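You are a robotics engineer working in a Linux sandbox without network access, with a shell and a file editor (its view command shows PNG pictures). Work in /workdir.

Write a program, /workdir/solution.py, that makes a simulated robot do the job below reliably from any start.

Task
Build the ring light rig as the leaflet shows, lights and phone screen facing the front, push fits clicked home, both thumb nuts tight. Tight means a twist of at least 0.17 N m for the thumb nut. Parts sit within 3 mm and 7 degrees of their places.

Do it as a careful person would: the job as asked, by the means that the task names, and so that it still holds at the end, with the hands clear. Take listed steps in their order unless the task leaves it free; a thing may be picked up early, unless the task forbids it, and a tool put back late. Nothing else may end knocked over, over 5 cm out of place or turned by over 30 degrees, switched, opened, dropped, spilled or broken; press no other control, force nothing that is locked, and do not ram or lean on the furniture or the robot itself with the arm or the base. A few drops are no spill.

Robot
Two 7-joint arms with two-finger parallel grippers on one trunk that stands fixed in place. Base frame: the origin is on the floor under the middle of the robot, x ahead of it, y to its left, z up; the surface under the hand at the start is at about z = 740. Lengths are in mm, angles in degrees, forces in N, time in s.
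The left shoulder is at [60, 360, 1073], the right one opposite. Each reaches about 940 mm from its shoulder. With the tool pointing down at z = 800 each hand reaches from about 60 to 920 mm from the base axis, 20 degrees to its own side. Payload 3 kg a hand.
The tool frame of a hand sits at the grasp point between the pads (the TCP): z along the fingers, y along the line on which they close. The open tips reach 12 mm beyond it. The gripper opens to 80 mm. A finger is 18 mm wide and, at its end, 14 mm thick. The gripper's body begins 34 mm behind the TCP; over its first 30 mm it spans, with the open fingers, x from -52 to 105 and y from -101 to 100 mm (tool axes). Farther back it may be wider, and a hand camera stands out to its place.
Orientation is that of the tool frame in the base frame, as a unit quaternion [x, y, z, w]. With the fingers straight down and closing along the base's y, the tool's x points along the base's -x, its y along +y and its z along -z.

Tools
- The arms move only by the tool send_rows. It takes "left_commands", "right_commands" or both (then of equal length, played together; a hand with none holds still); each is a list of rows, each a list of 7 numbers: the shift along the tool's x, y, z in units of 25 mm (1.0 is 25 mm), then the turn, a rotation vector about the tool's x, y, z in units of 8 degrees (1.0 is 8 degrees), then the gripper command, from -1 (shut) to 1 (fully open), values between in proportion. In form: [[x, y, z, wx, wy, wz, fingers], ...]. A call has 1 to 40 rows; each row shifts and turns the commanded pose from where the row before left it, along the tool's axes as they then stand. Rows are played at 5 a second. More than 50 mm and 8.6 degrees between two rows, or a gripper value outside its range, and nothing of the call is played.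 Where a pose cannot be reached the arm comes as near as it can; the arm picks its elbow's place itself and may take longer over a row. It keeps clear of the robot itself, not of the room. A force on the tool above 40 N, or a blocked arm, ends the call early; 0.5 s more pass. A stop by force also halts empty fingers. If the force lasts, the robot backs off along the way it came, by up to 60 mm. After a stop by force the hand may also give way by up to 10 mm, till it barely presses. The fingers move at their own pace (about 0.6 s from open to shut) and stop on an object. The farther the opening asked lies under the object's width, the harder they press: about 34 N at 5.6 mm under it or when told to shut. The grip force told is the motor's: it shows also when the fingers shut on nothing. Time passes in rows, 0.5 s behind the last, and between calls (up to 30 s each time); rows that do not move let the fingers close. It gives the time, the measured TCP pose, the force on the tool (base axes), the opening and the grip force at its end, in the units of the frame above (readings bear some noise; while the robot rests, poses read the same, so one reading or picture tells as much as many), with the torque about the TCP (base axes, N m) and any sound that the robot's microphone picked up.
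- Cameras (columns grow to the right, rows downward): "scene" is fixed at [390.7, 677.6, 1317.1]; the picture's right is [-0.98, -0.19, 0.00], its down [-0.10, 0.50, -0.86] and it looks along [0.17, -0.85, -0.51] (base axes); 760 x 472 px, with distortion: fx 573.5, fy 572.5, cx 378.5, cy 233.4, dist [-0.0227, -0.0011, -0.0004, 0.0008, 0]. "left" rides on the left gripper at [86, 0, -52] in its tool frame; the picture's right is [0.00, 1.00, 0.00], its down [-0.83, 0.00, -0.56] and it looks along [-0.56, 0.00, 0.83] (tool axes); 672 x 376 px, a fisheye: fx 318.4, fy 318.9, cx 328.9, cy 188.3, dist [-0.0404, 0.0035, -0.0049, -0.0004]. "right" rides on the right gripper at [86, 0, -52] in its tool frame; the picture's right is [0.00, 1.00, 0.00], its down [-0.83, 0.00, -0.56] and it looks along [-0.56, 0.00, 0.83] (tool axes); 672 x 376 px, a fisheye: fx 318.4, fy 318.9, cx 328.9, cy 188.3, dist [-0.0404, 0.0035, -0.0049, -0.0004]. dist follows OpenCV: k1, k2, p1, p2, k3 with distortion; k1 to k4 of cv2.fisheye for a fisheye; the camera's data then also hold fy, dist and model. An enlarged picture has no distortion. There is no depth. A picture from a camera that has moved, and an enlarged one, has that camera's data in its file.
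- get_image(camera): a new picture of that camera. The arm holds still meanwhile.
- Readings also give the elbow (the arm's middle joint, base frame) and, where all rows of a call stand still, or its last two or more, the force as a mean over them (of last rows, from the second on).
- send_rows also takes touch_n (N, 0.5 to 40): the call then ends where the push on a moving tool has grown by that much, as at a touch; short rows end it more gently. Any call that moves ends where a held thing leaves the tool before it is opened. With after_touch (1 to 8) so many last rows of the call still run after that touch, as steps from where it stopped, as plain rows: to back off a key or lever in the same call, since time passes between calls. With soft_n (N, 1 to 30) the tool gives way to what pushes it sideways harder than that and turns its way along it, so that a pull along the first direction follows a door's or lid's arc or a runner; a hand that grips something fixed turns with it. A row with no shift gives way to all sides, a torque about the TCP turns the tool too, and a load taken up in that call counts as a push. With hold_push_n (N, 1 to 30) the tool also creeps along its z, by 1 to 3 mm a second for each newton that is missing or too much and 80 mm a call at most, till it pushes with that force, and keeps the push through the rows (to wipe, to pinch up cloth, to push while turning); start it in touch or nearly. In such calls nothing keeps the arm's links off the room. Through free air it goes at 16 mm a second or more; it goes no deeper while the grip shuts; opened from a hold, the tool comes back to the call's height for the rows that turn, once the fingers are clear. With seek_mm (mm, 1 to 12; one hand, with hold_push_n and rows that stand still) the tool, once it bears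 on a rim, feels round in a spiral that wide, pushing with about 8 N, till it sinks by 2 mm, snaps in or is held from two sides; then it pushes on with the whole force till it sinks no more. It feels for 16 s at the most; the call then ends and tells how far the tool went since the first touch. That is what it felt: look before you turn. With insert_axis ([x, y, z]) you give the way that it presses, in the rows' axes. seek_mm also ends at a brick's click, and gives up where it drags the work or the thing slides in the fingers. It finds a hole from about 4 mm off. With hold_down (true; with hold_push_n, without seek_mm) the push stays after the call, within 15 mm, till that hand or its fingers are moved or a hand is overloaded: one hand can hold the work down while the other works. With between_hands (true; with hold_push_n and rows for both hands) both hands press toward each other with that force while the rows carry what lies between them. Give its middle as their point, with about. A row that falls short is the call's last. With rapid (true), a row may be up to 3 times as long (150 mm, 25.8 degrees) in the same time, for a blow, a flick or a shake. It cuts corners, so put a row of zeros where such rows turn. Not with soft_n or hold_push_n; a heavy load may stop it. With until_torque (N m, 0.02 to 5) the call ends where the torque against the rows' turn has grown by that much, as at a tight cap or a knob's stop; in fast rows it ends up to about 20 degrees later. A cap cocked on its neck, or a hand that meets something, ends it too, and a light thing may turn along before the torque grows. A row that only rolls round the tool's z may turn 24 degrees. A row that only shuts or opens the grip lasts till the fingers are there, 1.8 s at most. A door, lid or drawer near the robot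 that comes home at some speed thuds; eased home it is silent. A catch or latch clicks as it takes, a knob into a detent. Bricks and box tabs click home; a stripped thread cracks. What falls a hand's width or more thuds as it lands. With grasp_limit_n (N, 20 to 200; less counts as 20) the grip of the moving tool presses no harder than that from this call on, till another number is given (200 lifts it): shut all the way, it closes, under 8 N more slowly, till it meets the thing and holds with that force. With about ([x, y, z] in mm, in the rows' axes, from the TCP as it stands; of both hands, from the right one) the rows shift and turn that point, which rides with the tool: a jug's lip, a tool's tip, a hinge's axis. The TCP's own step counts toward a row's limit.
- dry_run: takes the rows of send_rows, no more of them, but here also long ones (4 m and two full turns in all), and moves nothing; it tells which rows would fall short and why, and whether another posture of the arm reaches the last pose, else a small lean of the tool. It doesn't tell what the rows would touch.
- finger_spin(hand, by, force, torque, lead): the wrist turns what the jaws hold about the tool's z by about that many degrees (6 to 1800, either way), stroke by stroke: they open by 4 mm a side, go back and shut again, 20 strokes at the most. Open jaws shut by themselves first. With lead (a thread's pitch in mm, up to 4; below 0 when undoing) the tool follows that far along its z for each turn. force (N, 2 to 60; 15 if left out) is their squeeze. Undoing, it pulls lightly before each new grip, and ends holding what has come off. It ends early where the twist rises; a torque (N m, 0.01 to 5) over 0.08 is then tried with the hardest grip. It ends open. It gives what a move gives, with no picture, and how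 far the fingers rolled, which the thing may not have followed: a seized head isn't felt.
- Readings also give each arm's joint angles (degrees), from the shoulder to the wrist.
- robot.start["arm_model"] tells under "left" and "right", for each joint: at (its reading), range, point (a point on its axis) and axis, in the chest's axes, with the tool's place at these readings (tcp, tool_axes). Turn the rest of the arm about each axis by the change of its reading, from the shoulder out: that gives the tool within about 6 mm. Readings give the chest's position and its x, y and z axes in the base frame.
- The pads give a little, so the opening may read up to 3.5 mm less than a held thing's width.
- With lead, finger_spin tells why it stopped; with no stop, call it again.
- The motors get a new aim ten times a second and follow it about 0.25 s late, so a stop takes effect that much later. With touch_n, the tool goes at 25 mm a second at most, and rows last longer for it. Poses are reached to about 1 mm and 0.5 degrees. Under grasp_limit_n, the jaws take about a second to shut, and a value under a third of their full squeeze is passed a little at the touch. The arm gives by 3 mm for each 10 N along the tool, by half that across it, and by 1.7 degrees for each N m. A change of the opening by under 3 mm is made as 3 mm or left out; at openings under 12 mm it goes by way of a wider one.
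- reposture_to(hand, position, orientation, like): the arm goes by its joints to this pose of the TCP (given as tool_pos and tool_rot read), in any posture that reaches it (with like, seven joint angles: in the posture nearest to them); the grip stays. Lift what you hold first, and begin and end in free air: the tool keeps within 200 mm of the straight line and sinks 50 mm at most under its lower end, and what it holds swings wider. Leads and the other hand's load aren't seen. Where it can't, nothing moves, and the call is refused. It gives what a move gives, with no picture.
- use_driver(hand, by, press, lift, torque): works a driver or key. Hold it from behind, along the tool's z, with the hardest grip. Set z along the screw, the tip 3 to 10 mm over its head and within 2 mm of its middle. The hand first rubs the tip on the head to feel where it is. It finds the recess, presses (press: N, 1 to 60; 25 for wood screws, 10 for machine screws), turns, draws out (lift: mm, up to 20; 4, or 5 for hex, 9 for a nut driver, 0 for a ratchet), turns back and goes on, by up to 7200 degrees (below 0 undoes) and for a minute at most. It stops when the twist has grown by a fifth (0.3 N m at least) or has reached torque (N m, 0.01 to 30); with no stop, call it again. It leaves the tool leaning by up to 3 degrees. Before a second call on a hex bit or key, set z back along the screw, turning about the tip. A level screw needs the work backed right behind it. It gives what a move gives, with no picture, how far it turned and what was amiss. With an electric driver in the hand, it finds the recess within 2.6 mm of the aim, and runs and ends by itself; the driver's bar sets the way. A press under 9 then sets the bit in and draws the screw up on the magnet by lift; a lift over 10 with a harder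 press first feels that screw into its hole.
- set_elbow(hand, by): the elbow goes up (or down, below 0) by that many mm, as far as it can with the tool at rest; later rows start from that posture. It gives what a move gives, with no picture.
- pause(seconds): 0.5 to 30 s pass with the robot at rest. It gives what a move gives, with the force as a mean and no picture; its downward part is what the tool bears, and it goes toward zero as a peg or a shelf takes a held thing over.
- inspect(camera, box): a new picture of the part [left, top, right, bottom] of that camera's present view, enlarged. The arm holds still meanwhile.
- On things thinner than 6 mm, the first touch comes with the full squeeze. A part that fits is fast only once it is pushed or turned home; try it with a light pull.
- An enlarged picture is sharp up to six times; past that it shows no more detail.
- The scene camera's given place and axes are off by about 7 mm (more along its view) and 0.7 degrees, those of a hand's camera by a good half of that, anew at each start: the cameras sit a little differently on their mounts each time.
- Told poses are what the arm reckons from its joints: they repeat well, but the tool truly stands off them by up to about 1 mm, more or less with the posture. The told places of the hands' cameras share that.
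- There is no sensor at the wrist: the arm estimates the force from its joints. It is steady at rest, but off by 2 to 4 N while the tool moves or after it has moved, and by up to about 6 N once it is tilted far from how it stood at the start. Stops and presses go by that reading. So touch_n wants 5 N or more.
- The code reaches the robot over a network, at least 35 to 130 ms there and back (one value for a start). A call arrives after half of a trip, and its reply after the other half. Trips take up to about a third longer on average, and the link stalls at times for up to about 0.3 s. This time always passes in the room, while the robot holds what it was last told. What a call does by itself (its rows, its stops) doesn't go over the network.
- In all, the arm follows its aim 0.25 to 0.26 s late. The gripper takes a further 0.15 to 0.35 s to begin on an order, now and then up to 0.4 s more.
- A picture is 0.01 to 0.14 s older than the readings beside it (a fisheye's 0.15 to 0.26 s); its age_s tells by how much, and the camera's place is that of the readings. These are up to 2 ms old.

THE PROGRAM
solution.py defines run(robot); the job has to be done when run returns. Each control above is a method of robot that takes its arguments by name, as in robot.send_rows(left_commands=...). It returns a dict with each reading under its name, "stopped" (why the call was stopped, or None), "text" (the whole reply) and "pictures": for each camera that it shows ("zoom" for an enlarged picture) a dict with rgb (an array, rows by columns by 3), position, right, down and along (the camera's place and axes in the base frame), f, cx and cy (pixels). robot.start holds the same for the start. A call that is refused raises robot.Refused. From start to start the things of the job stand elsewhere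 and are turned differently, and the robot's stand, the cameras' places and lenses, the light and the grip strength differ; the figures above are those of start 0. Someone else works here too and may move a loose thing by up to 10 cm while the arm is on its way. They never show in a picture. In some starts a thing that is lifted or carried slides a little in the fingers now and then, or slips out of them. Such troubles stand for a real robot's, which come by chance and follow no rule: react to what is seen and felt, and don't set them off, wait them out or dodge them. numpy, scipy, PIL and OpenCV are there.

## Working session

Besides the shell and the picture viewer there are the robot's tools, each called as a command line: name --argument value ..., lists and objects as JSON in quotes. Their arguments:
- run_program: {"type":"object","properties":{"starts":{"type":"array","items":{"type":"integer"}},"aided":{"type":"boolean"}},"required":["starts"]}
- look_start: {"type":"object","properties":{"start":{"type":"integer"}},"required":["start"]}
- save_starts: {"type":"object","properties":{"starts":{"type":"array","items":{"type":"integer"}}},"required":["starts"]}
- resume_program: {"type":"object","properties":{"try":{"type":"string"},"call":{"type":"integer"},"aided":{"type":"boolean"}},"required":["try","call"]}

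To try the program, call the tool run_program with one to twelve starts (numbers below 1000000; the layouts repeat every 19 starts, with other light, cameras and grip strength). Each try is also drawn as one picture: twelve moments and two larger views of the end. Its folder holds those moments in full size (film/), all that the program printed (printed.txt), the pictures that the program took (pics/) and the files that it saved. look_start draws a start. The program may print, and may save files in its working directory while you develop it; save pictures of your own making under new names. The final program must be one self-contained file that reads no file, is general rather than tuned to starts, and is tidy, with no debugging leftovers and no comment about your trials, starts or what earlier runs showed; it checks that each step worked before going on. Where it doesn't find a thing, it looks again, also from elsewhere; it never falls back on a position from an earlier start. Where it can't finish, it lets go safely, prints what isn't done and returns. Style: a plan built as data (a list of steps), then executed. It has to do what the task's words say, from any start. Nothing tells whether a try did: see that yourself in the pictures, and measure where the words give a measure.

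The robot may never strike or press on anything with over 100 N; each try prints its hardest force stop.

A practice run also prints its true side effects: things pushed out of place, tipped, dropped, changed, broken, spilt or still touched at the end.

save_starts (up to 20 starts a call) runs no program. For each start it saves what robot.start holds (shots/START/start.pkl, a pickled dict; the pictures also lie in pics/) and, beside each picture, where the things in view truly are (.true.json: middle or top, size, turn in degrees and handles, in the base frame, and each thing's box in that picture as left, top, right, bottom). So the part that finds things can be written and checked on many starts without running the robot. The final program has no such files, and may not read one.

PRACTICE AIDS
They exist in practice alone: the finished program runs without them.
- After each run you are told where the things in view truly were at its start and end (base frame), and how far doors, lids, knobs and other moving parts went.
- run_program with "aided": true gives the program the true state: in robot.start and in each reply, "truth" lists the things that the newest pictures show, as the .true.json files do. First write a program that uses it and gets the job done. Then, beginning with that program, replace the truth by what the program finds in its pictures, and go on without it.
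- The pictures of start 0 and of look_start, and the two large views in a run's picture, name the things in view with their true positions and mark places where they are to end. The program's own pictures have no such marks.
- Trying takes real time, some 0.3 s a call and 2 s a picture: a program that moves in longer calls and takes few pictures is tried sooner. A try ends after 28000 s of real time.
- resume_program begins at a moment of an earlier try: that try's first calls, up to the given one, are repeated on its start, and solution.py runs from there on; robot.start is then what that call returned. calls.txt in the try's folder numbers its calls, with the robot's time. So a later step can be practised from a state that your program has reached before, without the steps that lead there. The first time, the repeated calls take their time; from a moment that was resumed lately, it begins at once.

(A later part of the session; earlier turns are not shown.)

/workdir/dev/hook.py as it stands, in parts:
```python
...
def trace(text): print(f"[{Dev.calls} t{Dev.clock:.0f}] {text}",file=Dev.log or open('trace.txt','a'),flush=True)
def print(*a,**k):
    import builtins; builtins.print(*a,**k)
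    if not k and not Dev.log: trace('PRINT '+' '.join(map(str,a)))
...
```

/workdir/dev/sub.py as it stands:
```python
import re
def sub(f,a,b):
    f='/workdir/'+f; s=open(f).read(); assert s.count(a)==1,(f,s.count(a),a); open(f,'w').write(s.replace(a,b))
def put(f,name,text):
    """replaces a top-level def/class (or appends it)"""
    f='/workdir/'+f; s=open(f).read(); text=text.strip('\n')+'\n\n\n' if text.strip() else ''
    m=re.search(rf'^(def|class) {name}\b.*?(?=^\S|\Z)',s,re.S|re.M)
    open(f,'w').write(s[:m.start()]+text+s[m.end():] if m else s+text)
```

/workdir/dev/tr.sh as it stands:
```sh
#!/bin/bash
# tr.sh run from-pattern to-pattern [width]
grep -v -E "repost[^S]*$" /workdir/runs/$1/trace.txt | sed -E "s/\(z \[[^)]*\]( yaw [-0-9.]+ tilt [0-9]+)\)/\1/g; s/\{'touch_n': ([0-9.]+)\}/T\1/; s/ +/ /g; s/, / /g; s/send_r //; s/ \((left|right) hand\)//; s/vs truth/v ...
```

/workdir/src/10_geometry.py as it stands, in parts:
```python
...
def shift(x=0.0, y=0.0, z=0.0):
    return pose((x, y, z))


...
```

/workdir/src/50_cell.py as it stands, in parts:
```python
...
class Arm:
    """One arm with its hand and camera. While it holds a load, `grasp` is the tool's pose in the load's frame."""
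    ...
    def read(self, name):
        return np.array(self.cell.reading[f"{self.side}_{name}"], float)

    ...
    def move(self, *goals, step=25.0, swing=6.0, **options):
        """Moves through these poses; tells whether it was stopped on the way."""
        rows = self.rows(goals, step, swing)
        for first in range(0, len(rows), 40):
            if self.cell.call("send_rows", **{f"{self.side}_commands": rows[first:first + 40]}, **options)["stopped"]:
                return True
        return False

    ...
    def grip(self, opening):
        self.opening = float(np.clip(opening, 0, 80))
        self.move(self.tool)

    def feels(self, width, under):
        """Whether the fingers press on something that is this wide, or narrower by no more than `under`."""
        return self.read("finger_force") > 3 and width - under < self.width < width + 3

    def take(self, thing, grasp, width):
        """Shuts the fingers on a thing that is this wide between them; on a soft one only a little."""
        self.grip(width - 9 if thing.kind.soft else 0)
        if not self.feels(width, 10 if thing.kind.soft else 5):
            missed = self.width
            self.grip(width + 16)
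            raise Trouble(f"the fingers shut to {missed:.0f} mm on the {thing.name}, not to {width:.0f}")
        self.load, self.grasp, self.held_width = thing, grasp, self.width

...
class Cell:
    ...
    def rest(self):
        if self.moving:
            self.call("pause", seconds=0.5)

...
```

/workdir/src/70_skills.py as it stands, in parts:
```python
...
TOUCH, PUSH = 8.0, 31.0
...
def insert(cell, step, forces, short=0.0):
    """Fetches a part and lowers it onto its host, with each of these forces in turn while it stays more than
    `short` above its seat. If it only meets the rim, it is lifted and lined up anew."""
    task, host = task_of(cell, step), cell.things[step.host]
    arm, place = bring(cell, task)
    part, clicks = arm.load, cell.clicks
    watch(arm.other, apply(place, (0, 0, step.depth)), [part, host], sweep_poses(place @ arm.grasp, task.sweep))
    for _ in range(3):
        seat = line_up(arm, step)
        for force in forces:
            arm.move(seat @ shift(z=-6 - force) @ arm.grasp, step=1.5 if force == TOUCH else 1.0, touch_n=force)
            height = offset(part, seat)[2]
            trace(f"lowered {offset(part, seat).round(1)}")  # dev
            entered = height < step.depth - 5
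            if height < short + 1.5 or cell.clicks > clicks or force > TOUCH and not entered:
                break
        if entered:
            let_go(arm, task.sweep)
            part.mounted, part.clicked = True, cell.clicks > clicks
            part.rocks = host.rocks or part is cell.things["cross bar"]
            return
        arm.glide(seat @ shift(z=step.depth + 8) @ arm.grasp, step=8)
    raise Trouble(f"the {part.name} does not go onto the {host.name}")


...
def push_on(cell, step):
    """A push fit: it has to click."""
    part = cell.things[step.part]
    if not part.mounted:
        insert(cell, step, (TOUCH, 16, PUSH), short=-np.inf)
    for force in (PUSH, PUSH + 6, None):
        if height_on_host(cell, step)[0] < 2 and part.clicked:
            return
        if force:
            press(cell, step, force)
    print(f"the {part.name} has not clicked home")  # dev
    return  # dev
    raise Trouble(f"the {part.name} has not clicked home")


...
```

```bash
cd /workdir && dev/tr.sh 016_start1 '^.465' '' 170 | head -24; cat src/20_parts.py
```

```text
[465] l 4 T8.0 -> [764.0 113.6 761.9] F[-0.2 -0.4 0.8] M[0.06 -0.15 0.13] w52.5/0
[466] l 1 -> [764.0 113.5 761.4] F[-0.2 -0.5 0.9] M[0.04 -0.07 0.1] w28.7/5
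[467] l 5 -> [764.5 113.5 801.5] F[-0.6 0.6 -1.1] M[0.17 0.06 -0.16] w28.7/4
[473] #49 fit [0.36 0.49] [0.36 0.68]: foam windshield [ 772. -103.6 990.4] vs [-1. 0.4 0.4] yaw 150.0 tilt 1; microphone [ 772.5 -101.6 904. ] vs [ 1.5 1.4 -0. ] yaw 136
[473] #50 fit [0.36 0.49] [0.36 0.68]: foam windshield [ 772. -103.7 990.4] vs [-1. 0.3 0.4] yaw 150.0 tilt 1; microphone [ 772.5 -101.6 904. ] vs [ 1.5 1.4 -0. ] yaw 136
[473] foam windshield off [-1.2 -2.2 58.9 -0.8 0.6 -0. ]
[474] l 3 T8.0 -> [771.9 -97.0 959.6] F[-1.9 4.4 1.3] M[0.27 0.63 0.05] w29.0/6
[477] #51 fit [0.34 0.48] [0.34 0.68]: foam windshield [ 771.9 -101.5 967.2] vs [-1.1 -0.5 0.2] yaw 151.0 tilt 1; microphone [ 772.4 -101.5 903.6] vs [ 1.4 1.5 -0.4] yaw 
[477] #52 fit [0.34 0.48] [0.34 0.68]: foam windshield [ 771.9 -101.5 967.2] vs [-1.1 -0.5 0.2] yaw 151.0 tilt 1; microphone [ 772.4 -101.5 903.6] vs [ 1.4 1.5 -0.4] yaw 
[477] foam windshield off [-0.2 0.1 36.1 -0.3 -0.7 0. ]
[478] l 1 T8.0 -> [771.8 -96.9 956.4] F[-1.1 4.8 -0.1] M[0.11 0.26 0.13] w28.7/4
[480] l 1 T8.0 -> [772.9 -97.3 956.6] F[-1.1 4.8 0.8] M[0.27 0.47 0.01] w28.4/4
[481] PRINT foam windshield: the foam windshield slipped out of the fingers
[483] r repost -> [637.8 -481.1 1171.6] F[-2.1 -5.1 1.8] M[0.57 -0.25 0.04] w41.6/0 dq51 STOP stopped: the held thing left the tool
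[483] PRINT A look is left out: the right arm was stopped: stopped: the held thing left the tool; the commanded pose is now the measured one
[499] #53 survey table [ 400. -895.] mounts [array([-1.5 -2.1 4.9 -0.3 -0.1 -0.1]) array([ 1.8 -0.9 1.5 -0.3 0.3 0.5])]
[499] base [ 1.3 0.2 -0. ] ; leaflet [ 3. -1.8 -0.5] ; ring ligh [0.5 0.5 0. ] ; cross bar [ 0.7 -0.3 -0.5] ; phone [ 0.6 -0.6 0. ] ; microphon [ 0.8 1.1 -0. ] ; phone cr
[508] #54 survey table [ 400. -895.] mounts [array([-1.5 -2.1 4.9 -0.3 -0.1 -0.1]) array([ 1.8 -0.9 1.5 -0.3 0.3 0.5])]
[508] base [ 1.3 0.2 -0. ] ; leaflet [ 3. -1.8 -0.5] ; ring ligh [0.2 0.4 0. ] ; cross bar [ 0.7 -0.3 -0.5] ; phone [0.4 0. 0. ] ; microphon [ 0.8 1.1 -0. ] ; phone cra [
[508] PRINT foam windshield: no hand can get at the foam windshield
[510] PRINT Not done: foam windshield ring light phone cradle phone
# ---------------------------------------------------------------------------------------------
# The parts. Each has its own frame: z up and the front toward -y, as it sits in the finished rig
# ---------------------------------------------------------------------------------------------

Pinch = namedtuple("Pinch", "centre across width cost", defaults=[0.0])
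Grasps = namedtuple("Grasps", "poses widths costs")


class Kind:
    """What is known of a kind of thing: its shape, into how many equal turns about z it is symmetric,
    where the fingers may pinch it, and a hull to keep clear of."""

    def __init__(self, shape, turns=1, pinches=(), hull=None, rests=None, yaws=range(0, 360, 15), soft=False, light=True):
        self.shape, self.hull, self.pinches, self.yaws = shape, hull or shape, pinches, yaws
        self.symmetry = np.array([turn(Z, 360 * k / turns) for k in range(turns)])
        self.round = turns > 4
        self.weight_at, self.soft, self.light = shape.skin.mean(0), soft, light
        if rests is not None:
            self.rests = rests

    def twin(self, T, near):
        """Of the poses that its symmetry makes the same as T, the one that is turned most like `near`."""
        twins = T @ self.symmetry
        return twins[np.argmax(np.sum(twins[:, :3, :3] * near[:3, :3], (1, 2)))]

    @cached_property
    def rests(self):
        """The poses in which it can lie still on the plane z = 0."""
        hull, found = ConvexHull(self.shape.points), []
        for plane in hull.equations[np.argsort(-(hull.equations[:, :3] @ self.weight_at + hull.equations[:, 3]))]:
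            alike = lambda d: (abs(angle_between(d, Z) - angle_between(plane[:3], Z)) if self.round else
                               min(angle_between(S[:3, :3] @ d, plane[:3]) for S in self.symmetry)) < 12
            down = np.array([0, np.hypot(*plane[:2]), plane[2]]) if self.round else plane[:3]
            T = shift(z=-plane[3]) @ align(down, -Z)
            points, weight = apply(T, self.shape.points), apply(T, self.weight_at)
            foot = ConvexHull(points[points[:, 2] < 0.6, :2]).equations
            inset = -np.max(foot[:, :2] @ weight[:2] + foot[:, 2])
            if inset > (0 if self.round else 0.1 * weight[2]) and not any(alike(d) for d, _ in found):
                found.append((plane[:3], T))
        return [T for _, T in found]

    @cached_property
    def grasps(self):
        """Tool poses in the thing's frame (but for its symmetry) in which the hand is clear of it."""
        found = []
        for pinch in self.pinches:
            across = unit(pinch.across)
            first = unit(np.cross(across, np.cross(Z if abs(across[2]) < 0.99 else X, across)))
            for lean, side, back in itertools.product(range(0, 360, 15), (1, -1), (0, 3, 6, 9)):
                T = pose(pinch.centre, axes(turn(across, lean)[:3, :3] @ first, side * across)) @ shift(z=-back)
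                found.append((T, pinch.width, pinch.cost + 0.1 * back))
        grasps = Grasps(*map(np.array, zip(*found)))
        centres, radii = hand_balls(grasps.poses, np.minimum(grasps.widths + 8, 80))
        return pick_out(grasps, clearance(centres, radii, [(self.hull, np.eye(4))], 2) > 0.5)

    @cached_property
    def outer_points(self):
        """A few hundred points that stand for it when it is carried."""
        corners = np.unique(np.round(self.hull.points / 3), axis=0, return_index=True)[1]
        return np.vstack([self.hull.points[corners], self.hull.skin[::max(1, len(self.hull.skin) // 250)]])


def pick_out(table, rows):
    """These rows of a tuple of equally long arrays."""
    return type(table)(*(column[rows] for column in table))


def square_mark(half, z, facing):
    return level(outline(half, half), z), facing * Z


def round_mark(radius, z, facing, x=0.0):
    return level(circle(radius), z, x), facing * Z


def base():
    slab = Solid([level(outline(90 - inset, 70 - inset, 24.5 - inset, 4), z) for inset, z in
                  [(1.5, 0), (0, 1.5), (0, 18.5), (1.5, 20)]], "black", crease=70)
    text = box((-40, 40), (-61, -43), (20, 20.02), "print")
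    shape = Shape([slab, peg(8, (20, 42), "steel", y=10), text], step=4)
    return Kind(shape, rests=[np.eye(4)], light=False, pinches=[Pinch((0, 10, 34), X, 16), Pinch((0, 10, 34), Y, 16)])


def column():
    shape = Shape([box((-12, 12), (-12, 12), (0, 90), "steel"), peg(7, (90, 124), "steel")], [square_mark(9, 0, -1)])
    return Kind(shape, turns=4, pinches=[
        Pinch((0, 0, 105), X, 14), Pinch((0, 0, 74), X, 24, 0.2), Pinch((0, 0, 45), X, 24, 0.4)])


def bar():
    solids = [box((-145, 145), (-18, 18), (0, 12), "grey"), box((-14, 14), (-66, -18), (0, 12), "grey"),
              peg(7, (12, 30), "steel", y=-52)]
    solids += [lathe([(2.7, 12), (2.7, 31)], "steel", x=x, n=12) for x in (-70, 70)]
    solids += [box((95 * s, 145 * s), (15 * t, 18 * t), (12, 16), "grey") for s in (-1, 1) for t in (-1, 1)]
    pinches = [Pinch((s * x, 0, 7), Y, 36, cost) for s in (-1, 1) for x, cost in [(28, 0), (48, 0.5), (110, 3)]]
    return Kind(Shape(solids, [square_mark(7.3, 12, 1), square_mark(7.3, 0, -1)], step=3),
                pinches=pinches + [Pinch((0, -33, 7), X, 28, 0.6), Pinch((0, 8, 6), Z, 12, 3)])


def holder():
    shape = Shape([box((-75, 14), (-14, 14), (0, 6), "red"), lathe([(15.2, 6), (15.2, 32)], "red", x=-56)],
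                  [square_mark(3.55, 6, 1), square_mark(3.55, 0, -1), round_mark(11.6, 32, 1, -56)])
    return Kind(shape, pinches=[
        Pinch((-56, 0, 19), Y, 30), Pinch((-56, 0, 20), X, 30, 0.5), Pinch((-18, 0, 4), Y, 28, 2), Pinch((-14, 0, 3), Z, 6, 1), Pinch((-56, 0, 16), Z, 32, 1)])


def fill_light():
    solids = [box((-14, 74.5), (-14, 14), (0, 6), "black"), box((35.5, 81.5), (-13, 13), (6, 52), "black", 1.6),
              box((37.5, 79.5), (-13.1, -13), (8.5, 49), "print")]
    return Kind(Shape(solids, [square_mark(3.55, 6, 1), square_mark(3.55, 0, -1)]), pinches=[
        Pinch((50, 0, 36), Y, 26), Pinch((68, 0, 36), Y, 26, 0.4), Pinch((58.5, 0, 32), X, 46, 0.8),
        Pinch((56, 0, 26), Z, 52, 1), Pinch((14, 0, 3), Z, 6, 1.5)])


def thumb_nut():
    shape = Shape([lathe([(9, 0), (9, 4)], "yellow", n=12), lathe([(13.3, 4), (13.3, 16)], "yellow")],
                  [round_mark(3.3, 16, 1), round_mark(3.3, 0, -1)])
    return Kind(shape, turns=12, pinches=[Pinch((0, 0, 12), X, 25), Pinch((7, 0, 8), Z, 16, 1)])


def microphone():
    shape = Shape([lathe([(9.7, 0), (10.9, 1.2), (10.9, 46)], "black", crease=60),
                   lathe([(10.9, 46), (10.9, 68), (8.5, 71)], "steel", crease=70)])
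    return Kind(shape, turns=12, pinches=[
        Pinch((0, 0, 52), X, 22), Pinch((0, 0, 43), X, 22, 0.1), Pinch((0, 0, 15), X, 22, 0.5),
        Pinch((0, 0, 35.5), Z, 71, 2)])


def foam():
    shape = Shape([lathe([(18.9, 0), (18.9, 26), (18.2, 34), (15, 40), (10.5, 44), (4, 46)], "yellow", crease=70)],
                  [round_mark(13, 0, -1)])
    return Kind(shape, turns=12, pinches=[Pinch((0, 0, 24), X, 37), Pinch((0, 0, 12), X, 37, 0.5)], soft=True)


def ring_light():
    def band(n, layers):
        spokes = circle(1, n)
        pieces = [np.array([a * 53.2, a * 79.3, b * 79.3, b * 53.2]) + (0, 105.7) for a, b in zip(spokes, np.roll(spokes, 1, 0))]
        return [Solid([upright(piece, y) for y in ys], colour) for piece in pieces for ys, colour in layers]

    stem = box((-12, 12), (-12, 12), (0, 32), "black")
    shape = Shape([stem] + band(32, [((-4, 12), "black"), ((-12, -4), "white")]), [square_mark(8.4, 0, -1)], step=4)
    pinches = []
    for spoke in circle(1, 12):
        outward = np.array([spoke[0], 0, spoke[1]])
        centre = 66 * outward + (0, 0, 105.7)
        pinches += [Pinch(centre, across, width, abs(centre[0]) / 40 + centre[2] / 300) for across, width in [(outward, 26), (Y, 24)]]
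    return Kind(shape, pinches=pinches, hull=Shape([stem] + band(16, [((-12, 12), "black")]), step=4))


def cradle():
    shape = Shape([box((-14, 14), (-14, 14), (0, 20), "blue"), box((-39.5, 39.5), (-9, 9), (20, 54), "blue")],
                  [square_mark(8.4, 0, -1), (level(outline(36.5, 6), 54), Z)])
    return Kind(shape, turns=2, pinches=[
        Pinch((0, -3, 7), X, 28), Pinch((0, 3, 7), X, 28), Pinch((0, 0, 10), Y, 28, 0.3), Pinch((0, 0, 40), Y, 18),
        Pinch((27, 0, 40), Y, 18, 0.8), Pinch((27, 0, 37), Z, 34, 1)])


def phone():
    solids = [box((-35, 35), (-4.5, 4.5), (0, 142), "pink", 2), box((-32, 32), (-4.6, -4.5), (3.5, 138), "black")]
    kind = Kind(Shape(solids, [(upright(circle(3, 12) + (0, 133), -4.7), -Y)], step=3), pinches=[
        Pinch((0, 0, 128), Y, 9), Pinch((0, 0, 120), X, 70, 0.5), Pinch((0, 0, 85), X, 70, 0.5), Pinch((0, 0, 14), Y, 9, 1),
        Pinch((22, 0, 85), Y, 9, 1), Pinch((-22, 0, 85), Y, 9, 1)])
    kind.rests = [shift(z=12), shift(z=4.5) @ turn(X, -90), shift(z=4.5) @ turn(X, 90)]
    return kind


def phone_rest():
    return Kind(Shape([box((-50, 50), (-30, 30), (0, 12), "wood"), box((-44, 44), (-13, 13), (12, 30), "wood")], step=3), rests=[np.eye(4)])


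def leaflet():
    prism = lambda side, colour: Solid([[(x, y, z) for y, z in side] for x in (-210, 210)], colour)
    sheet, stand = [(-96, 0), (-95, 0), (57, 265), (56, 265)], [(-95, 0), (96, 0), (57, 265)]
    return Kind(Shape([prism(sheet, "paper")], step=8), rests=[np.eye(4)], yaws=range(-135, -44, 15),
                hull=Shape([prism(sheet, "paper"), prism(stand, "paper")], step=20))
```

```bash
cd /workdir && cat dev/x2.py | head -40; cat dev/build.py; cat dev/hook*.py 2>/dev/null | head -150; ls dev
```

```text
def screw_on(cell, step):
    arm = line_up(cell, step); seat = seat_of(cell, step)
    arm.move(seat @ shift(z=-8) @ arm.grasp, step=1.0, touch_n=6)
    park(arm.other); arm.load=None; T0=arm.tool
    for by in (20,45,90,100,180,-90):
        r=cell.call("finger_spin", hand=arm.side, by=by, lead=1.0, torque=0.25)
        trace(f"{to_twist(inverse(T0)@arm.tool).round(1)} q7 {arm.joints[6]} { {k:v for k,v in r.items() if not k.startswith(('left','right','chest','truth','pictures','text'))} }")
    raise SystemExit
PLAN[6]=PLAN[6]._replace(skill=screw_on)
def task_of(cell, step):
    return Task(cell.things[step.part], cell.things[step.host].pose @ shift(*step.seat),Sweep(10, step.depth + HOVER, 60, (-30,0,30)), True)
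"""build.py final | dev [stop=K] [resume=runs/xxx/stateK.pkl] [extra=file] [raw=0]"""
import sys,glob,re,pickle,base64,zlib
opt=dict(a.split('=') for a in sys.argv[2:])
s=''.join(open(f).read() for f in sorted(glob.glob('/workdir/src/*.py')))
if sys.argv[1]=='final':
    s=''.join(l for l in s.splitlines(True) if not l.rstrip().endswith('# dev'))
else:
    s+='\n\n'+open('/workdir/dev/hook.py').read()
    if 'stop' in opt: s+=f"Dev.stop={opt['stop']}\n"
    if 'raw' in opt: s+=f"Dev.raw={opt['raw']}\n"
    if 'resume' in opt:
        b=open(opt['resume'],'rb').read(); print('resume at call',pickle.loads(b)['calls'])
        s+=f"Dev.resume=pickle.loads(zlib.decompress(base64.b64decode({base64.b64encode(zlib.compress(b))!r})))\n"
    if 'extra' in opt: s+=open(opt['extra']).read()
compile(s,'solution','exec'); open('/workdir/solution.py','w').write(s); print(len(s.splitlines()),'lines')
# ---- development hooks
import pickle, base64, time, zlib
DEBUG = False
np.set_printoptions(precision=2, suppress=True, linewidth=200)
class Dev: calls=0; pics=0; clock=0; truth=[]; resume=None; stop=None; start=None; raw=True; log=None
def trace(text): print(f"[{Dev.calls} t{Dev.clock:.0f}] {text}",file=Dev.log or open('trace.txt','a'),flush=True)
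def print(*a,**k):
    import builtins; builtins.print(*a,**k)
    if not k and not Dev.log: trace('PRINT '+' '.join(map(str,a)))
def trace_call(cell, control, a):
    r=cell.reading; Dev.clock=r['clock']
    if control=='pause': return
    side=a.get('hand') or ('left' if 'left_commands' in a else 'right'); arm=cell.arms[SIDES.index(side)]
    rows=a.get(side+'_commands')
    extra={k:v for k,v in a.items() if k not in('hand','left_commands','right_commands','position','orientation','like')}
    trace(f"  {side[0]} {control[:6]} {len(rows) if rows else ''} {extra or ''} -> {r[side+'_tool_pos']} F{r[side+'_ft_force']} M{r[side+'_moment']} w{r[side+'_grip_width']}/{r[side+'_finger_force']:.0f}"
          +(f" dq{np.abs(arm.joints-a['like']).max():.0f}" if 'like' in a else '')+(f" HEARD {r['heard']}" if r.get('heard') else '')+(f" STOP {r['stopped'].replace('the force on the tool changed by as much as was asked','touch').split('; the commanded')[0].replace('stopped in ','')[:150]}" if r['stopped'] else ''))
TRUE_NAME={'base':'weighted base','phone':'pink phone','column':'square column','first thumb nut':'thumb nut','second thumb nut':'thumb nut'}
def true_gap(thing,T):
    if T is None: return 'NONE'
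    m=apply(T,thing.kind.hull.middle); c=[t for t in Dev.truth if t['name']==TRUE_NAME.get(thing.name,thing.name)]
    if not c: return ''
    t=min(c,key=lambda t:np.linalg.norm(m-t['centre'])); return f"vs truth {(m-t['centre']).round(1)} (z {t['foot_top_z']} yaw {t['yaw']} tilt {t['tilt']})"
def draw(view,items,others):
    im=np.ascontiguousarray(view.image[...,::-1].astype(np.uint8))
    for i,(sh,T) in enumerate(items):
        for u in view.project(apply(T,sh.edge[view.visible_edges(sh,T,items[:i]+items[i+1:]+others)])):
            cv2.circle(im,tuple((u*16).astype(int).tolist()),14,[(0,255,0),(255,0,255)][i%2],-1,cv2.LINE_AA,4)
    return im
def trace_look(cell, views, things, poses, text):
    Dev.pics+=1
    trace(f"#{Dev.pics} {text}: "+'; '.join(f"{t.name} {'' if T is None else apply(T,t.kind.hull.middle).round(1)} {true_gap(t,T)}" for t,T in zip(things,poses)))
    items=[(t.kind.shape,T) for t,T in zip(things,poses) if T is not None]
    ims=[draw(v,items,cell.shapes(things)) for v in views]; h=max(i.shape[0] for i in ims)
    cv2.imwrite(f"look{Dev.pics:03}.jpg",np.hstack([np.pad(i,((0,h-i.shape[0]),(0,0),(0,0))) for i in ims]))
    keep(f"look{Dev.pics:03}",cell,views,dict(things=[t.name for t in things],poses=poses))
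def keep(name,cell,views,more):
    if Dev.raw:
        slim=[{k:(cv2.imencode('.jpg',v.astype(np.uint8),[1,97])[1] if k=='image' else v) for k,v in view.__dict__.items() if k!='hues'} for view in views]
        pickle.dump(dict(views=slim,state=state_of(cell),truth=Dev.truth,**more),open(name+'.pkl','wb'))
def trace_survey(cell, views):
    Dev.pics+=1
    trace(f"#{Dev.pics} survey table {cell.table[0]} mounts {[to_twist(a.mount).round(1) for a in cell.arms]}")
    trace('; '.join(t.name[:9]+' '+(true_gap(t,t.pose).split('(')[0][9:] or ('NONE' if t.pose is None else str(apply(t.pose,t.kind.hull.middle).round()))) for t in cell.things.values()))
    ims=[draw(v,[(t.kind.shape,t.pose) for t in cell.placed()],[]) for v in views]; ims+=[0*ims[0]]*(len(ims)%2)
    cv2.imwrite(f"look{Dev.pics:03}.jpg",np.vstack([np.hstack(ims[k:k+2]) for k in range(0,len(ims),2)]))
    keep(f"look{Dev.pics:03}",cell,views,{})
def state_of(cell):
    return dict(things={n:{k:v for k,v in t.__dict__.items() if k!='kind'} for n,t in cell.things.items()},table=cell.table,explored=not cell.unexplored,calls=Dev.calls,pics=Dev.pics,start=Dev.start,
        reading={k:v for k,v in cell.reading.items() if k not in('pictures','truth','text')},
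        arms=[dict(mount=a.mount,wood=a.wood,opening=a.opening,grasp=a.grasp,held_width=a.held_width,load=a.load and a.load.name) for a in cell.arms])
def restore(cell,s):
    for n,d in s['things'].items(): cell.things[n].__dict__.update(d)
    cell.table=s['table']
    if s['explored']: cell.unexplored=[]
    for a,d in zip(cell.arms,s['arms']):
        a.__dict__.update(d); a.load=d['load'] and cell.things[d['load']]
def trace_step(cell, step):
    k=PLAN.index(step)
    if Dev.resume:
        if k<Dev.resume['step']: return True
        restore(cell,Dev.resume); Dev.pics=Dev.resume['pics']; cell.moving=True; Dev.resume=None
    if Dev.stop is not None and k>Dev.stop: return True
    trace(f"===== step {k} {step.part} (cpu {time.process_time():.0f})")
    pickle.dump(dict(state_of(cell),step=k),open(f'state{k}.pkl','wb'))
class Proxy:
    def __init__(s,robot):
        s.r=robot; s.Refused=robot.Refused; s.start=dict(robot.start)
        if Dev.resume: s.start={**Dev.resume['start'],**Dev.resume['reading']}; Dev.calls=Dev.resume['calls']
        Dev.start={k:v for k,v in s.start.items() if k not in('truth','text')}
        Dev.start['pictures']={h:{k:v for k,v in s.start['pictures'][h].items() if k!='rgb'} for h in SIDES}
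        s.start['pictures']={h:dict(p,rgb=np.zeros((376,672,3),np.uint8)) for h,p in Dev.start['pictures'].items()}
    def __getattr__(s,name):
        def f(**a):
            Dev.calls+=1; r=getattr(s.r,name)(**a)
            if r.get('truth'): Dev.truth=r['truth']+[t for t in Dev.truth if t['name'] not in [u['name'] for u in r['truth']]]
            return r
        return f
_run=run
def run(robot): _run(Proxy(robot))
armlit.py
ba.py
ba0.pkl
ba0.py
ba1.pkl
ba1.py
base.py
build.py
c1.py
c2.py
c3.py
c4.py
c5.py
c6.py
dims.py
e1.py
e2.py
e3.py
e4.py
e5.py
e6.py
e7.py
e8.py
g1.py
geometry_ba.py
head.py
hook.py
k1.py
k2.py
leafrow0.png
leafrow1.png
leafrow2.png
lib.py
m1.png
m2.png
m3.png
m4.png
m5.png
mock.py
mont.py
o1.txt
o2.txt
sub.py
t1.py
t10.py
t2.py
t3.py
t4.py
t5.py
t6.py
t7.py
t8.py
t9.py
tr.sh
tri.py
views_ba.py
x1.py
x2.py
```

```bash
cd /workdir/dev && python3 - <<'E'
from sub import *
sub('70_skills.py','''        for force in forces:
            arm.move(seat @ shift(z=-6 - force) @ arm.grasp, step=1.5 if force == TOUCH else 1.0, touch_n=force)
''','''        for force in forces:
            if force == TOUCH:
                arm.move(seat @ shift(z=-15) @ arm.grasp, step=1.5, touch_n=force)
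            else:
                arm.move(shift(*-(8 + force) * seat[:3, 2]) @ arm.tool, step=1.0, touch_n=force)
''')
sub('70_skills.py','(TOUCH, 16, PUSH), short','(TOUCH, 16, 23, PUSH), short')
sub('50_cell.py','''        return self.read("finger_force") > 3 and''','''        return self.read("finger_force") > 1.5 and''')
sub('50_cell.py','''width - 9 if thing.kind.soft else 0)
        if not self.feels(width, 10 if thing.kind.soft else 5):''','''width - 12 if thing.kind.soft else 0)
        if not self.feels(width, 14 if thing.kind.soft else 5):''')
E
cat > x3.py <<'E'
_take=Arm.take
def take(self, thing, grasp, width):
    if thing.kind.soft:
        for w in (31,27,23,19,40):
            self.grip(w); self.cell.rest(); trace(f"soft {self.width} {self.read('finger_force')}")
    _take(self, thing, grasp, width)
Arm.take=take
E
cd .. && python3 dev/build.py dev resume=runs/016_start1/state9.pkl extra=dev/x3.py
```

```text
resume at call 404
2165 linesTraceback (most recent call last):
  File "<stdin>", line 2, in <module>
  File "/workdir/dev/sub.py", line 3, in sub
    f='/workdir/'+f; s=open(f).read(); assert s.count(a)==1,(f,s.count(a),a); open(f,'w').write(s.replace(a,b))
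                       ~~~~^^^
FileNotFoundError: [Errno 2] No such file or directory: '/workdir/70_skills.py'
```

```bash
cd /workdir/dev && cat sub.py && python3 - <<'E'
from sub import *
sub('src/70_skills.py','''        for force in forces:
            arm.move(seat @ shift(z=-6 - force) @ arm.grasp, step=1.5 if force == TOUCH else 1.0, touch_n=force)
''','''        for force in forces:
            if force == TOUCH:
                arm.move(seat @ shift(z=-15) @ arm.grasp, step=1.5, touch_n=force)
            else:
                arm.move(shift(*-(8 + force) * seat[:3, 2]) @ arm.tool, step=1.0, touch_n=force)
''')
sub('src/70_skills.py','(TOUCH, 16, PUSH), short','(TOUCH, 16, 23, PUSH), short')
sub('src/50_cell.py','''        return self.read("finger_force") > 3 and''','''        return self.read("finger_force") > 1.5 and''')
sub('src/50_cell.py','''width - 9 if thing.kind.soft else 0)
        if not self.feels(width, 10 if thing.kind.soft else 5):''','''width - 12 if thing.kind.soft else 0)
        if not self.feels(width, 14 if thing.kind.soft else 5):''')
E
cd .. && python3 dev/build.py dev resume=runs/016_start1/state9.pkl extra=dev/x3.py
```

```text
import re
def sub(f,a,b):
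    f='/workdir/'+f; s=open(f).read(); assert s.count(a)==1,(f,s.count(a),a); open(f,'w').write(s.replace(a,b))
def put(f,name,text):
    """replaces a top-level def/class (or appends it)"""
    f='/workdir/'+f; s=open(f).read(); text=text.strip('\n')+'\n\n\n' if text.strip() else ''
    m=re.search(rf'^(def|class) {name}\b.*?(?=^\S|\Z)',s,re.S|re.M)
    open(f,'w').write(s[:m.start()]+text+s[m.end():] if m else s+text)
resume at call 404
2168 lines
```

resume_program --try "016_start1" --call 404 --aided true

```text
start 1: the program ran to its end; ended at 1467 s after 145 calls; force stops 0; side effects: none; picture: runs/017_start1/film.png
truly, at the start (base frame, mm): weighted base middle [706.0, -244.0, 761.0], turned 64.0 degrees; cross bar middle [702.0, -45.0, 756.0], turned 177.0 degrees; microphone holder middle [451.0, -159.0, 756.0], turned -106.0 degrees; fill light middle [499.0, 124.0, 766.0], turned -102.0 degrees; pink phone middle [676.0, -448.0, 823.0], turned -61.0 degrees; square column middle [573.0, -419.0, 802.0], turned -123.0 degrees; thumb nut middle [552.0, -213.0, 748.0], turned 33.0 degrees; thumb nut middle [555.0, -323.0, 748.0], turned -131.0 degrees; microphone middle [473.0, 12.0, 751.0], turned 21.0 degrees; foam windshield middle [769.0, 124.0, 758.0], turned -164.0 degrees; ring light middle [741.0, -602.0, 752.0], turned -90.0 degrees; phone cradle middle [515.0, -550.0, 753.0], turned -62.0 degrees; phone rest middle [676.0, -448.0, 755.0], turned -61.0 degrees
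truly, at the end (base frame, mm): weighted base middle [730.0, -220.0, 761.0], turned -105.0 degrees; cross bar middle [717.0, -217.0, 866.0], turned -106.0 degrees; microphone holder middle [767.0, -128.0, 878.0], turned -106.0 degrees; fill light middle [712.0, -324.0, 888.0], turned -106.0 degrees; pink phone middle [676.0, -448.0, 823.0], turned -61.0 degrees; square column middle [740.0, -223.0, 822.0], turned -105.0 degrees; thumb nut middle [760.0, -156.0, 876.0], turned 49.0 degrees; thumb nut middle [721.0, -291.0, 876.0], turned 139.0 degrees; microphone middle [774.0, -104.0, 904.0], turned 135.0 degrees; foam windshield middle [662.0, 284.0, 758.0], turned 26.0 degrees; ring light middle [741.0, -602.0, 752.0], turned -90.0 degrees; phone cradle middle [515.0, -550.0, 753.0], turned -62.0 degrees
foam windshield: the foam windshield slipped out of the fingers
foam windshield: the foam windshield slipped out of the fingers
foam windshield: the foam windshield slipped out of the fingers
Not done: foam windshield, ring light, phone cradle, phone
```

```bash
cd /workdir && dev/tr.sh 017_start1 '' '' 190 | head -60
```

```text
[404] ===== step 9 foam windshield (cpu 2)
[404] route left 3.1 grasp [ 0. 0. 12.] [ 0. 1. -0.3] w37
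[407] l 1 -> [776.6 126.8 826.0] F[-0.1 -0.8 -0.6] M[0.03 0.03 0.01] w53.5/0
[409] #37 locate: foam windshield [769.4 123.9 758.8] vs [ 0.4 -0.1 0.8] yaw -164.0 tilt 88
[410] l 4 T8.0 -> [757.7 121.0 758.4] F[-0.2 -0.6 0.8] M[0.06 0.18 0.09] w53.5/0
[411] l 1 -> [758.3 121.1 759.5] F[0.4 -0.8 0.8] M[0.08 0.18 0.1] w29.4/1 STOP row 1: the held thing left the tool
[412] soft 29.4 1.6
[413] l 1 -> [758.3 121.1 759.6] F[0.2 -1.0 1.2] M[0.09 0.16 0.11] w27.1/3 STOP row 1: the held thing left the tool
[414] soft 27.1 2.4
[415] l 1 -> [758.3 121.1 759.8] F[0.2 -1.0 0.9] M[0.08 0.25 0.07] w23.4/5
[416] soft 23.4 4.6
[417] l 1 -> [758.3 121.2 760.0] F[0.6 -0.9 1.0] M[0.11 0.2 0.05] w20.5/8
[418] soft 20.5 7.9
[419] l 1 -> [758.3 121.2 759.9] F[0.7 -1.1 0.4] M[0.11 0.19 0.04] w39.6/0
[420] soft 39.6 0.0
[421] l 1 -> [758.6 121.3 760.7] F[-0.1 -0.8 2.6] M[0.16 0.08 0.19] w25.4/3
[422] l 5 -> [758.2 121.1 798.6] F[-0.8 0.1 -1.3] M[0.14 -0.2 -0.27] w25.4/3
[430] #38 fit [0.45 0.46] [0.47 0.59]: foam windshield [ 774.3 -101.2 993.8] vs [ 0.3 -0.2 -0.2] yaw -164.0 tilt 2; microphone [ 770.9 -101. 902.5] vs [-0.1 2. -1.5] yaw 136.0 tilt 0
[430] foam windshield off [ 2.2 4.1 63.8 2.5 -0.9 -0. ]
[431] l 4 T8.0 -> [768.8 -101.1 955.0] F[-1.6 2.5 0.5] M[-0.11 -0.05 -0.33] w25.4/3
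[434] #39 fit [0.42 0.45] [0.42 0.62]: foam windshield [ 771. -100.2 967.5] vs [-0. 0.8 0.5] yaw -164.0 tilt 1; microphone [ 770.9 -101. 902.6] vs [-0.1 2. -1.4] yaw 136.0 tilt 0
[434] #40 fit [0.42 0.45] [0.4 0.62]: foam windshield [ 771. -100.2 967.5] vs [-0. 0.8 0.5] yaw -164.0 tilt 1; microphone [ 770.9 -101. 902.6] vs [-0.1 2. -1.4] yaw 136.0 tilt 0
[434] foam windshield off [-0. 0.6 37.5 1.1 0.2 -0. ]
[435] l 1 T8.0 -> [768.4 -101.9 950.1] F[-1.2 1.0 0.5] M[-0.21 -0.04 -0.17] w25.4/4
[437] l 32 T8.0 -> [768.7 -100.6 941.2] F[-1.2 2.0 1.0] M[-0.05 -0.06 0.07] w25.4/3 STOP row 10: touch
[437] lowered [-0.9 0.5 23.5 -0. -0.1 0. ]
[438] l 25 T16 -> [768.0 -100.2 920.6] F[-4.1 5.9 7.0] M[-0.25 0.03 -0.35] w25.7/4
[438] lowered [-1.7 0. 2.9 0.1 -0. -0. ]
[439] l 31 T23 -> [767.5 -101.3 916.1] F[-1.5 2.0 1.6] M[-0.34 0.19 -0.24] w24.8/0 HEARD thud STOP row 3: the held thing left the tool
[439] PRINT foam windshield: the foam windshield slipped out of the fingers
[457] #41 survey table [ 400. -895.] mounts [array([-1.5 -2.1 4.9 -0.3 -0.1 -0.1]) array([ 1.8 -0.9 1.5 -0.3 0.3 0.5])]
[457] base [ 1.5 -0.9 -0. ] ; leaflet [ 3. -1.8 -0.5] ; ring ligh [0.5 0.6 0. ] ; cross bar [ 0.9 -0.6 -0.5] ; phone [0.6 0.4 0. ] ; microphon [ 2.8 -0.6 -0. ] ; phone cra [-0.3 0.9 -0.2] ; 
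[457] route left 1.4 grasp [ 0. 0. 24.] [ 0. 0.7 -0.7] w37
[459] l 1 -> [590.4 -11.4 808.6] F[0.4 -3.0 1.8] M[-0.2 -0.05 0.1] w52.5/0
[461] #42 locate: foam windshield [579.4 36.3 758.8] vs [1.4 0.3 0.8] yaw -167.0 tilt 88
[462] l 4 T8.0 -> [579.8 35.5 758.8] F[-0.8 -2.2 0.2] M[0.16 -0.05 -0.14] w52.5/0
[463] l 1 -> [579.8 35.2 758.9] F[-0.6 -2.2 0.1] M[0.16 -0.05 -0.13] w31.0/4
[464] soft 30.0 0.9
[465] l 1 -> [579.8 35.2 759.0] F[-0.8 -2.1 0.6] M[0.15 -0.05 -0.14] w27.1/2 STOP row 1: the held thing left the tool
[466] soft 27.1 2.7
[467] l 1 -> [579.8 35.2 759.0] F[-0.7 -2.2 0.2] M[0.16 -0.05 -0.13] w22.8/12
[468] soft 24.4 4.8
[469] l 1 -> [579.8 35.1 759.2] F[-0.6 -2.3 0.6] M[0.15 -0.05 -0.13] w20.8/8
[470] soft 20.8 8.1
[471] l 1 -> [579.8 35.2 759.2] F[-0.6 -2.1 0.2] M[0.15 -0.05 -0.13] w39.9/0
[472] soft 39.9 0.1
[473] l 1 -> [579.8 35.1 759.3] F[-0.6 -2.2 0.2] M[0.16 -0.05 -0.13] w26.1/4
[474] l 5 -> [579.7 35.2 798.6] F[-0.8 -1.8 -1.5] M[0.11 0.1 -0.38] w25.7/3
[480] #43 fit [0.37 0.43] [0.38 0.67]: foam windshield [ 770.7 -103.5 991.2] vs [-0.3 -0.5 0.2] yaw -179.0 tilt 2; microphone [ 769. -100.6 903.3] vs [ 1. 1.4 -0.7] yaw 137.0 tilt 0
[480] #44 fit [0.37 0.43] [0.38 0.67]: foam windshield [ 770.6 -103.5 991.2] vs [-0.4 -0.5 0.2] yaw -179.0 tilt 2; microphone [ 768.9 -100.6 903.3] vs [ 0.9 1.4 -0.7] yaw 137.0 tilt 0
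[480] foam windshield off [ 1.1 4.5 60.5 3.3 -0.1 -0. ]
[481] l 3 T8.0 -> [769.4 -99.0 969.5] F[-0.7 1.5 0.2] M[0.04 0.1 -0.12] w25.7/4
[483] l 1 T8.0 -> [768.7 -99.7 969.1] F[-1.1 1.2 -0.5] M[0.02 0.0 -0.07] w25.7/4
[486] #45 fit [0.41 0.41] [0.4 0.75]: foam windshield [ 768.1 -101.4 968.2] vs [-0.9 -1.4 1.2] yaw -178.0 tilt 2; microphone [ 768.9 -100.6 903.7] vs [ 0.9 1.4 -0.3] yaw 137.0 tilt 0
[486] #46 fit [0.41 0.41] [0.39 0.75]: foam windshield [ 768.1 -101.4 968.1] vs [-0.9 -1.4 1.1] yaw -178.0 tilt 2; microphone [ 768.9 -100.6 903.7] vs [ 0.9 1.4 -0.3] yaw 137.0 tilt 0
[486] foam windshield off [ 1.3 0.2 37. 0.7 -0.9 0. ]
[487] l 1 T8.0 -> [769.2 -99.1 966.0] F[-1.2 2.3 0.6] M[0.09 -0.07 0.05] w25.7/3
[490] #47 fit [0.39 0.41] [0.37 0.72]: foam windshield [ 768.5 -101.6 964.9] vs [-1.5 -2.6 0.9] yaw -178.0 tilt 2; microphone [ 769.2 -100.7 903.7] vs [ 1.2 1.3 -0.3] yaw 137.0 tilt 0
[490] #48 fit [0.39 0.41] [0.37 0.72]: foam windshield [ 768.5 -101.6 964.9] vs [-1.5 -2.6 0.9] yaw -178.0 tilt 2; microphone [ 769.2 -100.7 903.7] vs [ 1.2 1.3 -0.3] yaw 137.0 tilt 0
[490] foam windshield off [ 1.1 0.1 33.8 -0.2 -0.5 0. ]
```

```bash
cd /workdir && python3 -c "
import cv2,numpy as np
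ims=[cv2.imread(f'dev/leafrow{k}.png') for k in range(3)]
print([i.shape for i in ims])
a=cv2.imread('runs/017_start1/look039.jpg'); b=cv2.imread('runs/017_start1/look042.jpg'); print(a.shape,b.shape)
h=420
r=lambda i:cv2.resize(i,(i.shape[1]*h//i.shape[0],h),interpolation=cv2.INTER_AREA)
cv2.imwrite('/tmp/a.png',np.hstack([r(a),r(b)]))
"
```

```text
[(1344, 1344, 3), (1344, 1344, 3), (1344, 1344, 3)]
(672, 1344, 3) (672, 672, 3)
```

View /workdir/dev/leafrow2.png

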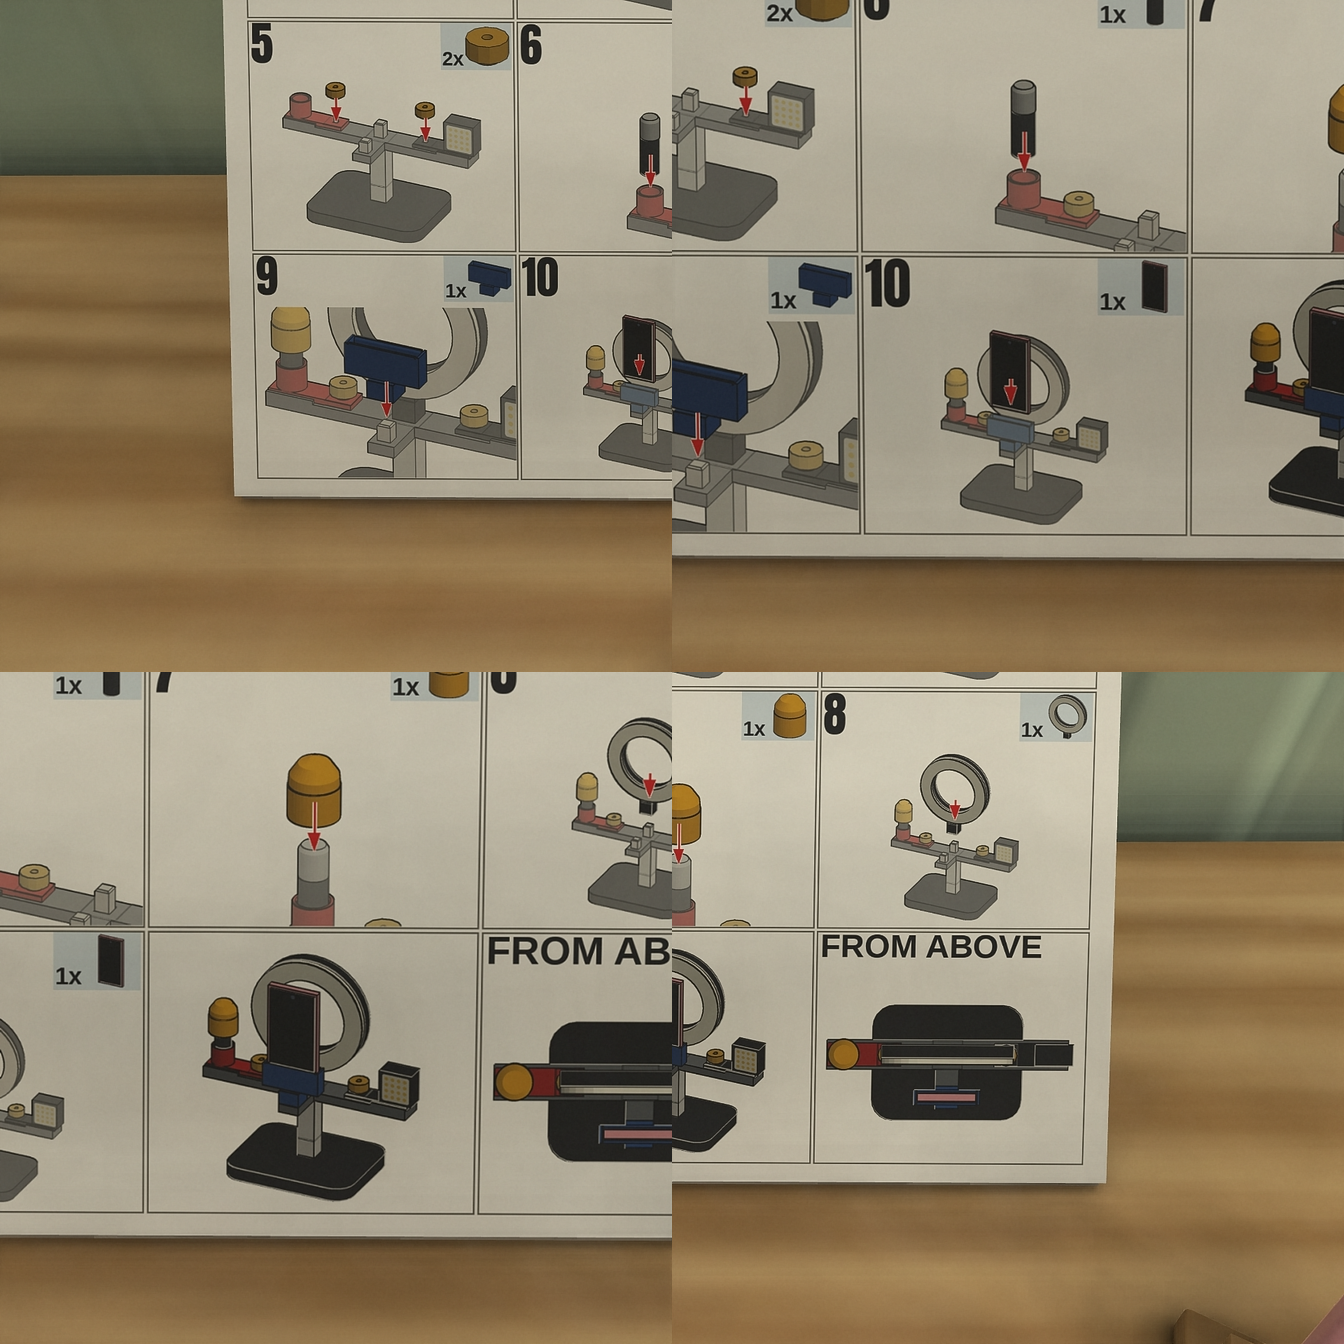

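```bash
cd /workdir && dev/tr.sh 017_start1 '^.490' '' 190 | grep -v 'soft\|survey\|leaflet' | grep -v 'l 1 ->' | head -40
```

```text
[490] #47 fit [0.39 0.41] [0.37 0.72]: foam windshield [ 768.5 -101.6 964.9] vs [-1.5 -2.6 0.9] yaw -178.0 tilt 2; microphone [ 769.2 -100.7 903.7] vs [ 1.2 1.3 -0.3] yaw 137.0 tilt 0
[490] #48 fit [0.39 0.41] [0.37 0.72]: foam windshield [ 768.5 -101.6 964.9] vs [-1.5 -2.6 0.9] yaw -178.0 tilt 2; microphone [ 769.2 -100.7 903.7] vs [ 1.2 1.3 -0.3] yaw 137.0 tilt 0
[490] foam windshield off [ 1.1 0.1 33.8 -0.2 -0.5 0. ]
[491] l 1 T8.0 -> [770.1 -97.7 965.9] F[-1.5 2.2 0.6] M[-0.02 0.04 0.09] w25.7/4
[493] l 33 T8.0 -> [769.8 -97.5 958.8] F[-0.2 3.0 0.5] M[-0.12 0.24 -0.08] w25.7/3 STOP row 9: touch
[493] lowered [-0.3 -0.2 26.8 0.5 0.2 -0. ]
[494] l 24 T16 -> [769.1 -96.3 938.1] F[-3.0 1.8 5.6] M[0.02 -0.1 -0.06] w26.1/5
[494] lowered [-0.6 -1.7 6.1 0.1 0.1 0. ]
[495] l 31 T23 -> [768.7 -95.3 915.6] F[-2.9 0.7 -0.4] M[0.11 -0.12 0.06] w24.8/0 HEARD thud STOP row 21: the held thing left the tool
[495] PRINT foam windshield: the foam windshield slipped out of the fingers
[512] route right 1.4 grasp [ 0. 0. 24.] [ 0. 0.7 -0.7] w37
[515] r 1 -> [543.7 -49.1 808.8] F[-2.4 -2.3 -1.1] M[0.08 -0.26 -0.15] w52.8/0
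[517] #50 locate: foam windshield [511.7 -87.6 758.8] vs [-0.3 0.4 0.8] yaw 140.0 tilt 88
[518] r 4 T8.0 -> [512.2 -86.9 758.5] F[-1.6 -1.3 -2.4] M[-0.14 -0.03 0.02] w52.8/0
[519] r 1 -> [512.3 -86.8 758.7] F[-1.6 -1.2 -1.7] M[-0.14 -0.06 0.04] w31.0/1
[521] r 1 -> [512.2 -86.8 758.8] F[-1.7 -1.2 -2.2] M[-0.13 -0.07 0.05] w27.1/3
[523] r 1 -> [512.3 -86.8 758.9] F[-1.6 -1.3 -2.0] M[-0.15 -0.05 0.05] w24.1/4
[525] r 1 -> [512.2 -86.8 758.8] F[-1.7 -1.2 -2.3] M[-0.13 -0.07 0.03] w20.5/9
[527] r 1 -> [512.2 -86.8 758.9] F[-1.7 -1.2 -2.5] M[-0.14 -0.07 0.05] w39.6/0
[529] r 1 -> [512.2 -86.9 759.2] F[-1.5 -1.2 -1.7] M[-0.1 -0.04 0.01] w26.1/5
[530] r 5 -> [511.9 -87.3 799.0] F[-1.3 -1.9 -1.5] M[0.07 -0.11 -0.18] w25.4/3
[536] #51 fit [0.46 0.45] [0.48 0.64]: foam windshield [ 771.4 -101.3 992.5] vs [ 0.4 -1.3 -0.5] yaw 62.0 tilt 2; microphone [ 775.3 -103.3 903.5] vs [ 0.3 0.7 -0.5] yaw 134.0 tilt 0
[536] foam windshield off [-3.2 -2.7 61.5 1.7 1.4 0. ]
[537] r 4 T8.0 -> [773.5 -102.5 968.6] F[0.1 -1.2 0.5] M[0.21 -0.02 0.05] w25.4/4
[540] #52 fit [0.45 0.45] [0.48 0.65]: foam windshield [ 775.8 -104.1 967.4] vs [ 0.8 -2.1 -0.6] yaw 59.0 tilt 1; microphone [ 775.8 -103.5 903.4] vs [ 0.8 0.5 -0.6] yaw 134.0 tilt 0
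[540] foam windshield off [ 0.1 0.1 36.5 0.2 1.1 0. ]
[541] r 1 T8.0 -> [773.4 -102.2 965.4] F[-0.4 -0.9 0.5] M[0.1 -0.08 0.11] w25.4/3
[543] r 33 T8.0 -> [773.4 -100.2 958.7] F[0.3 0.9 1.8] M[0.18 -0.13 0.1] w25.7/4 STOP row 10: touch
[543] lowered [-1.8 0.6 26.6 0.4 0.2 0. ]
[544] r 24 T16 -> [772.8 -100.6 937.5] F[-1.5 3.8 7.6] M[0.19 -0.05 0.04] w26.1/5
[544] lowered [-1.5 -0.2 5.4 0.3 0. 0. ]
[545] r 32 T23 -> [772.1 -104.4 912.6] F[-0.1 -1.4 -0.4] M[0.21 -0.19 0.24] w24.8/0 HEARD thud STOP row 22: the held thing left the tool
[545] PRINT foam windshield: the foam windshield slipped out of the fingers
[549] PRINT Not done: foam windshield ring light phone cradle phone
```

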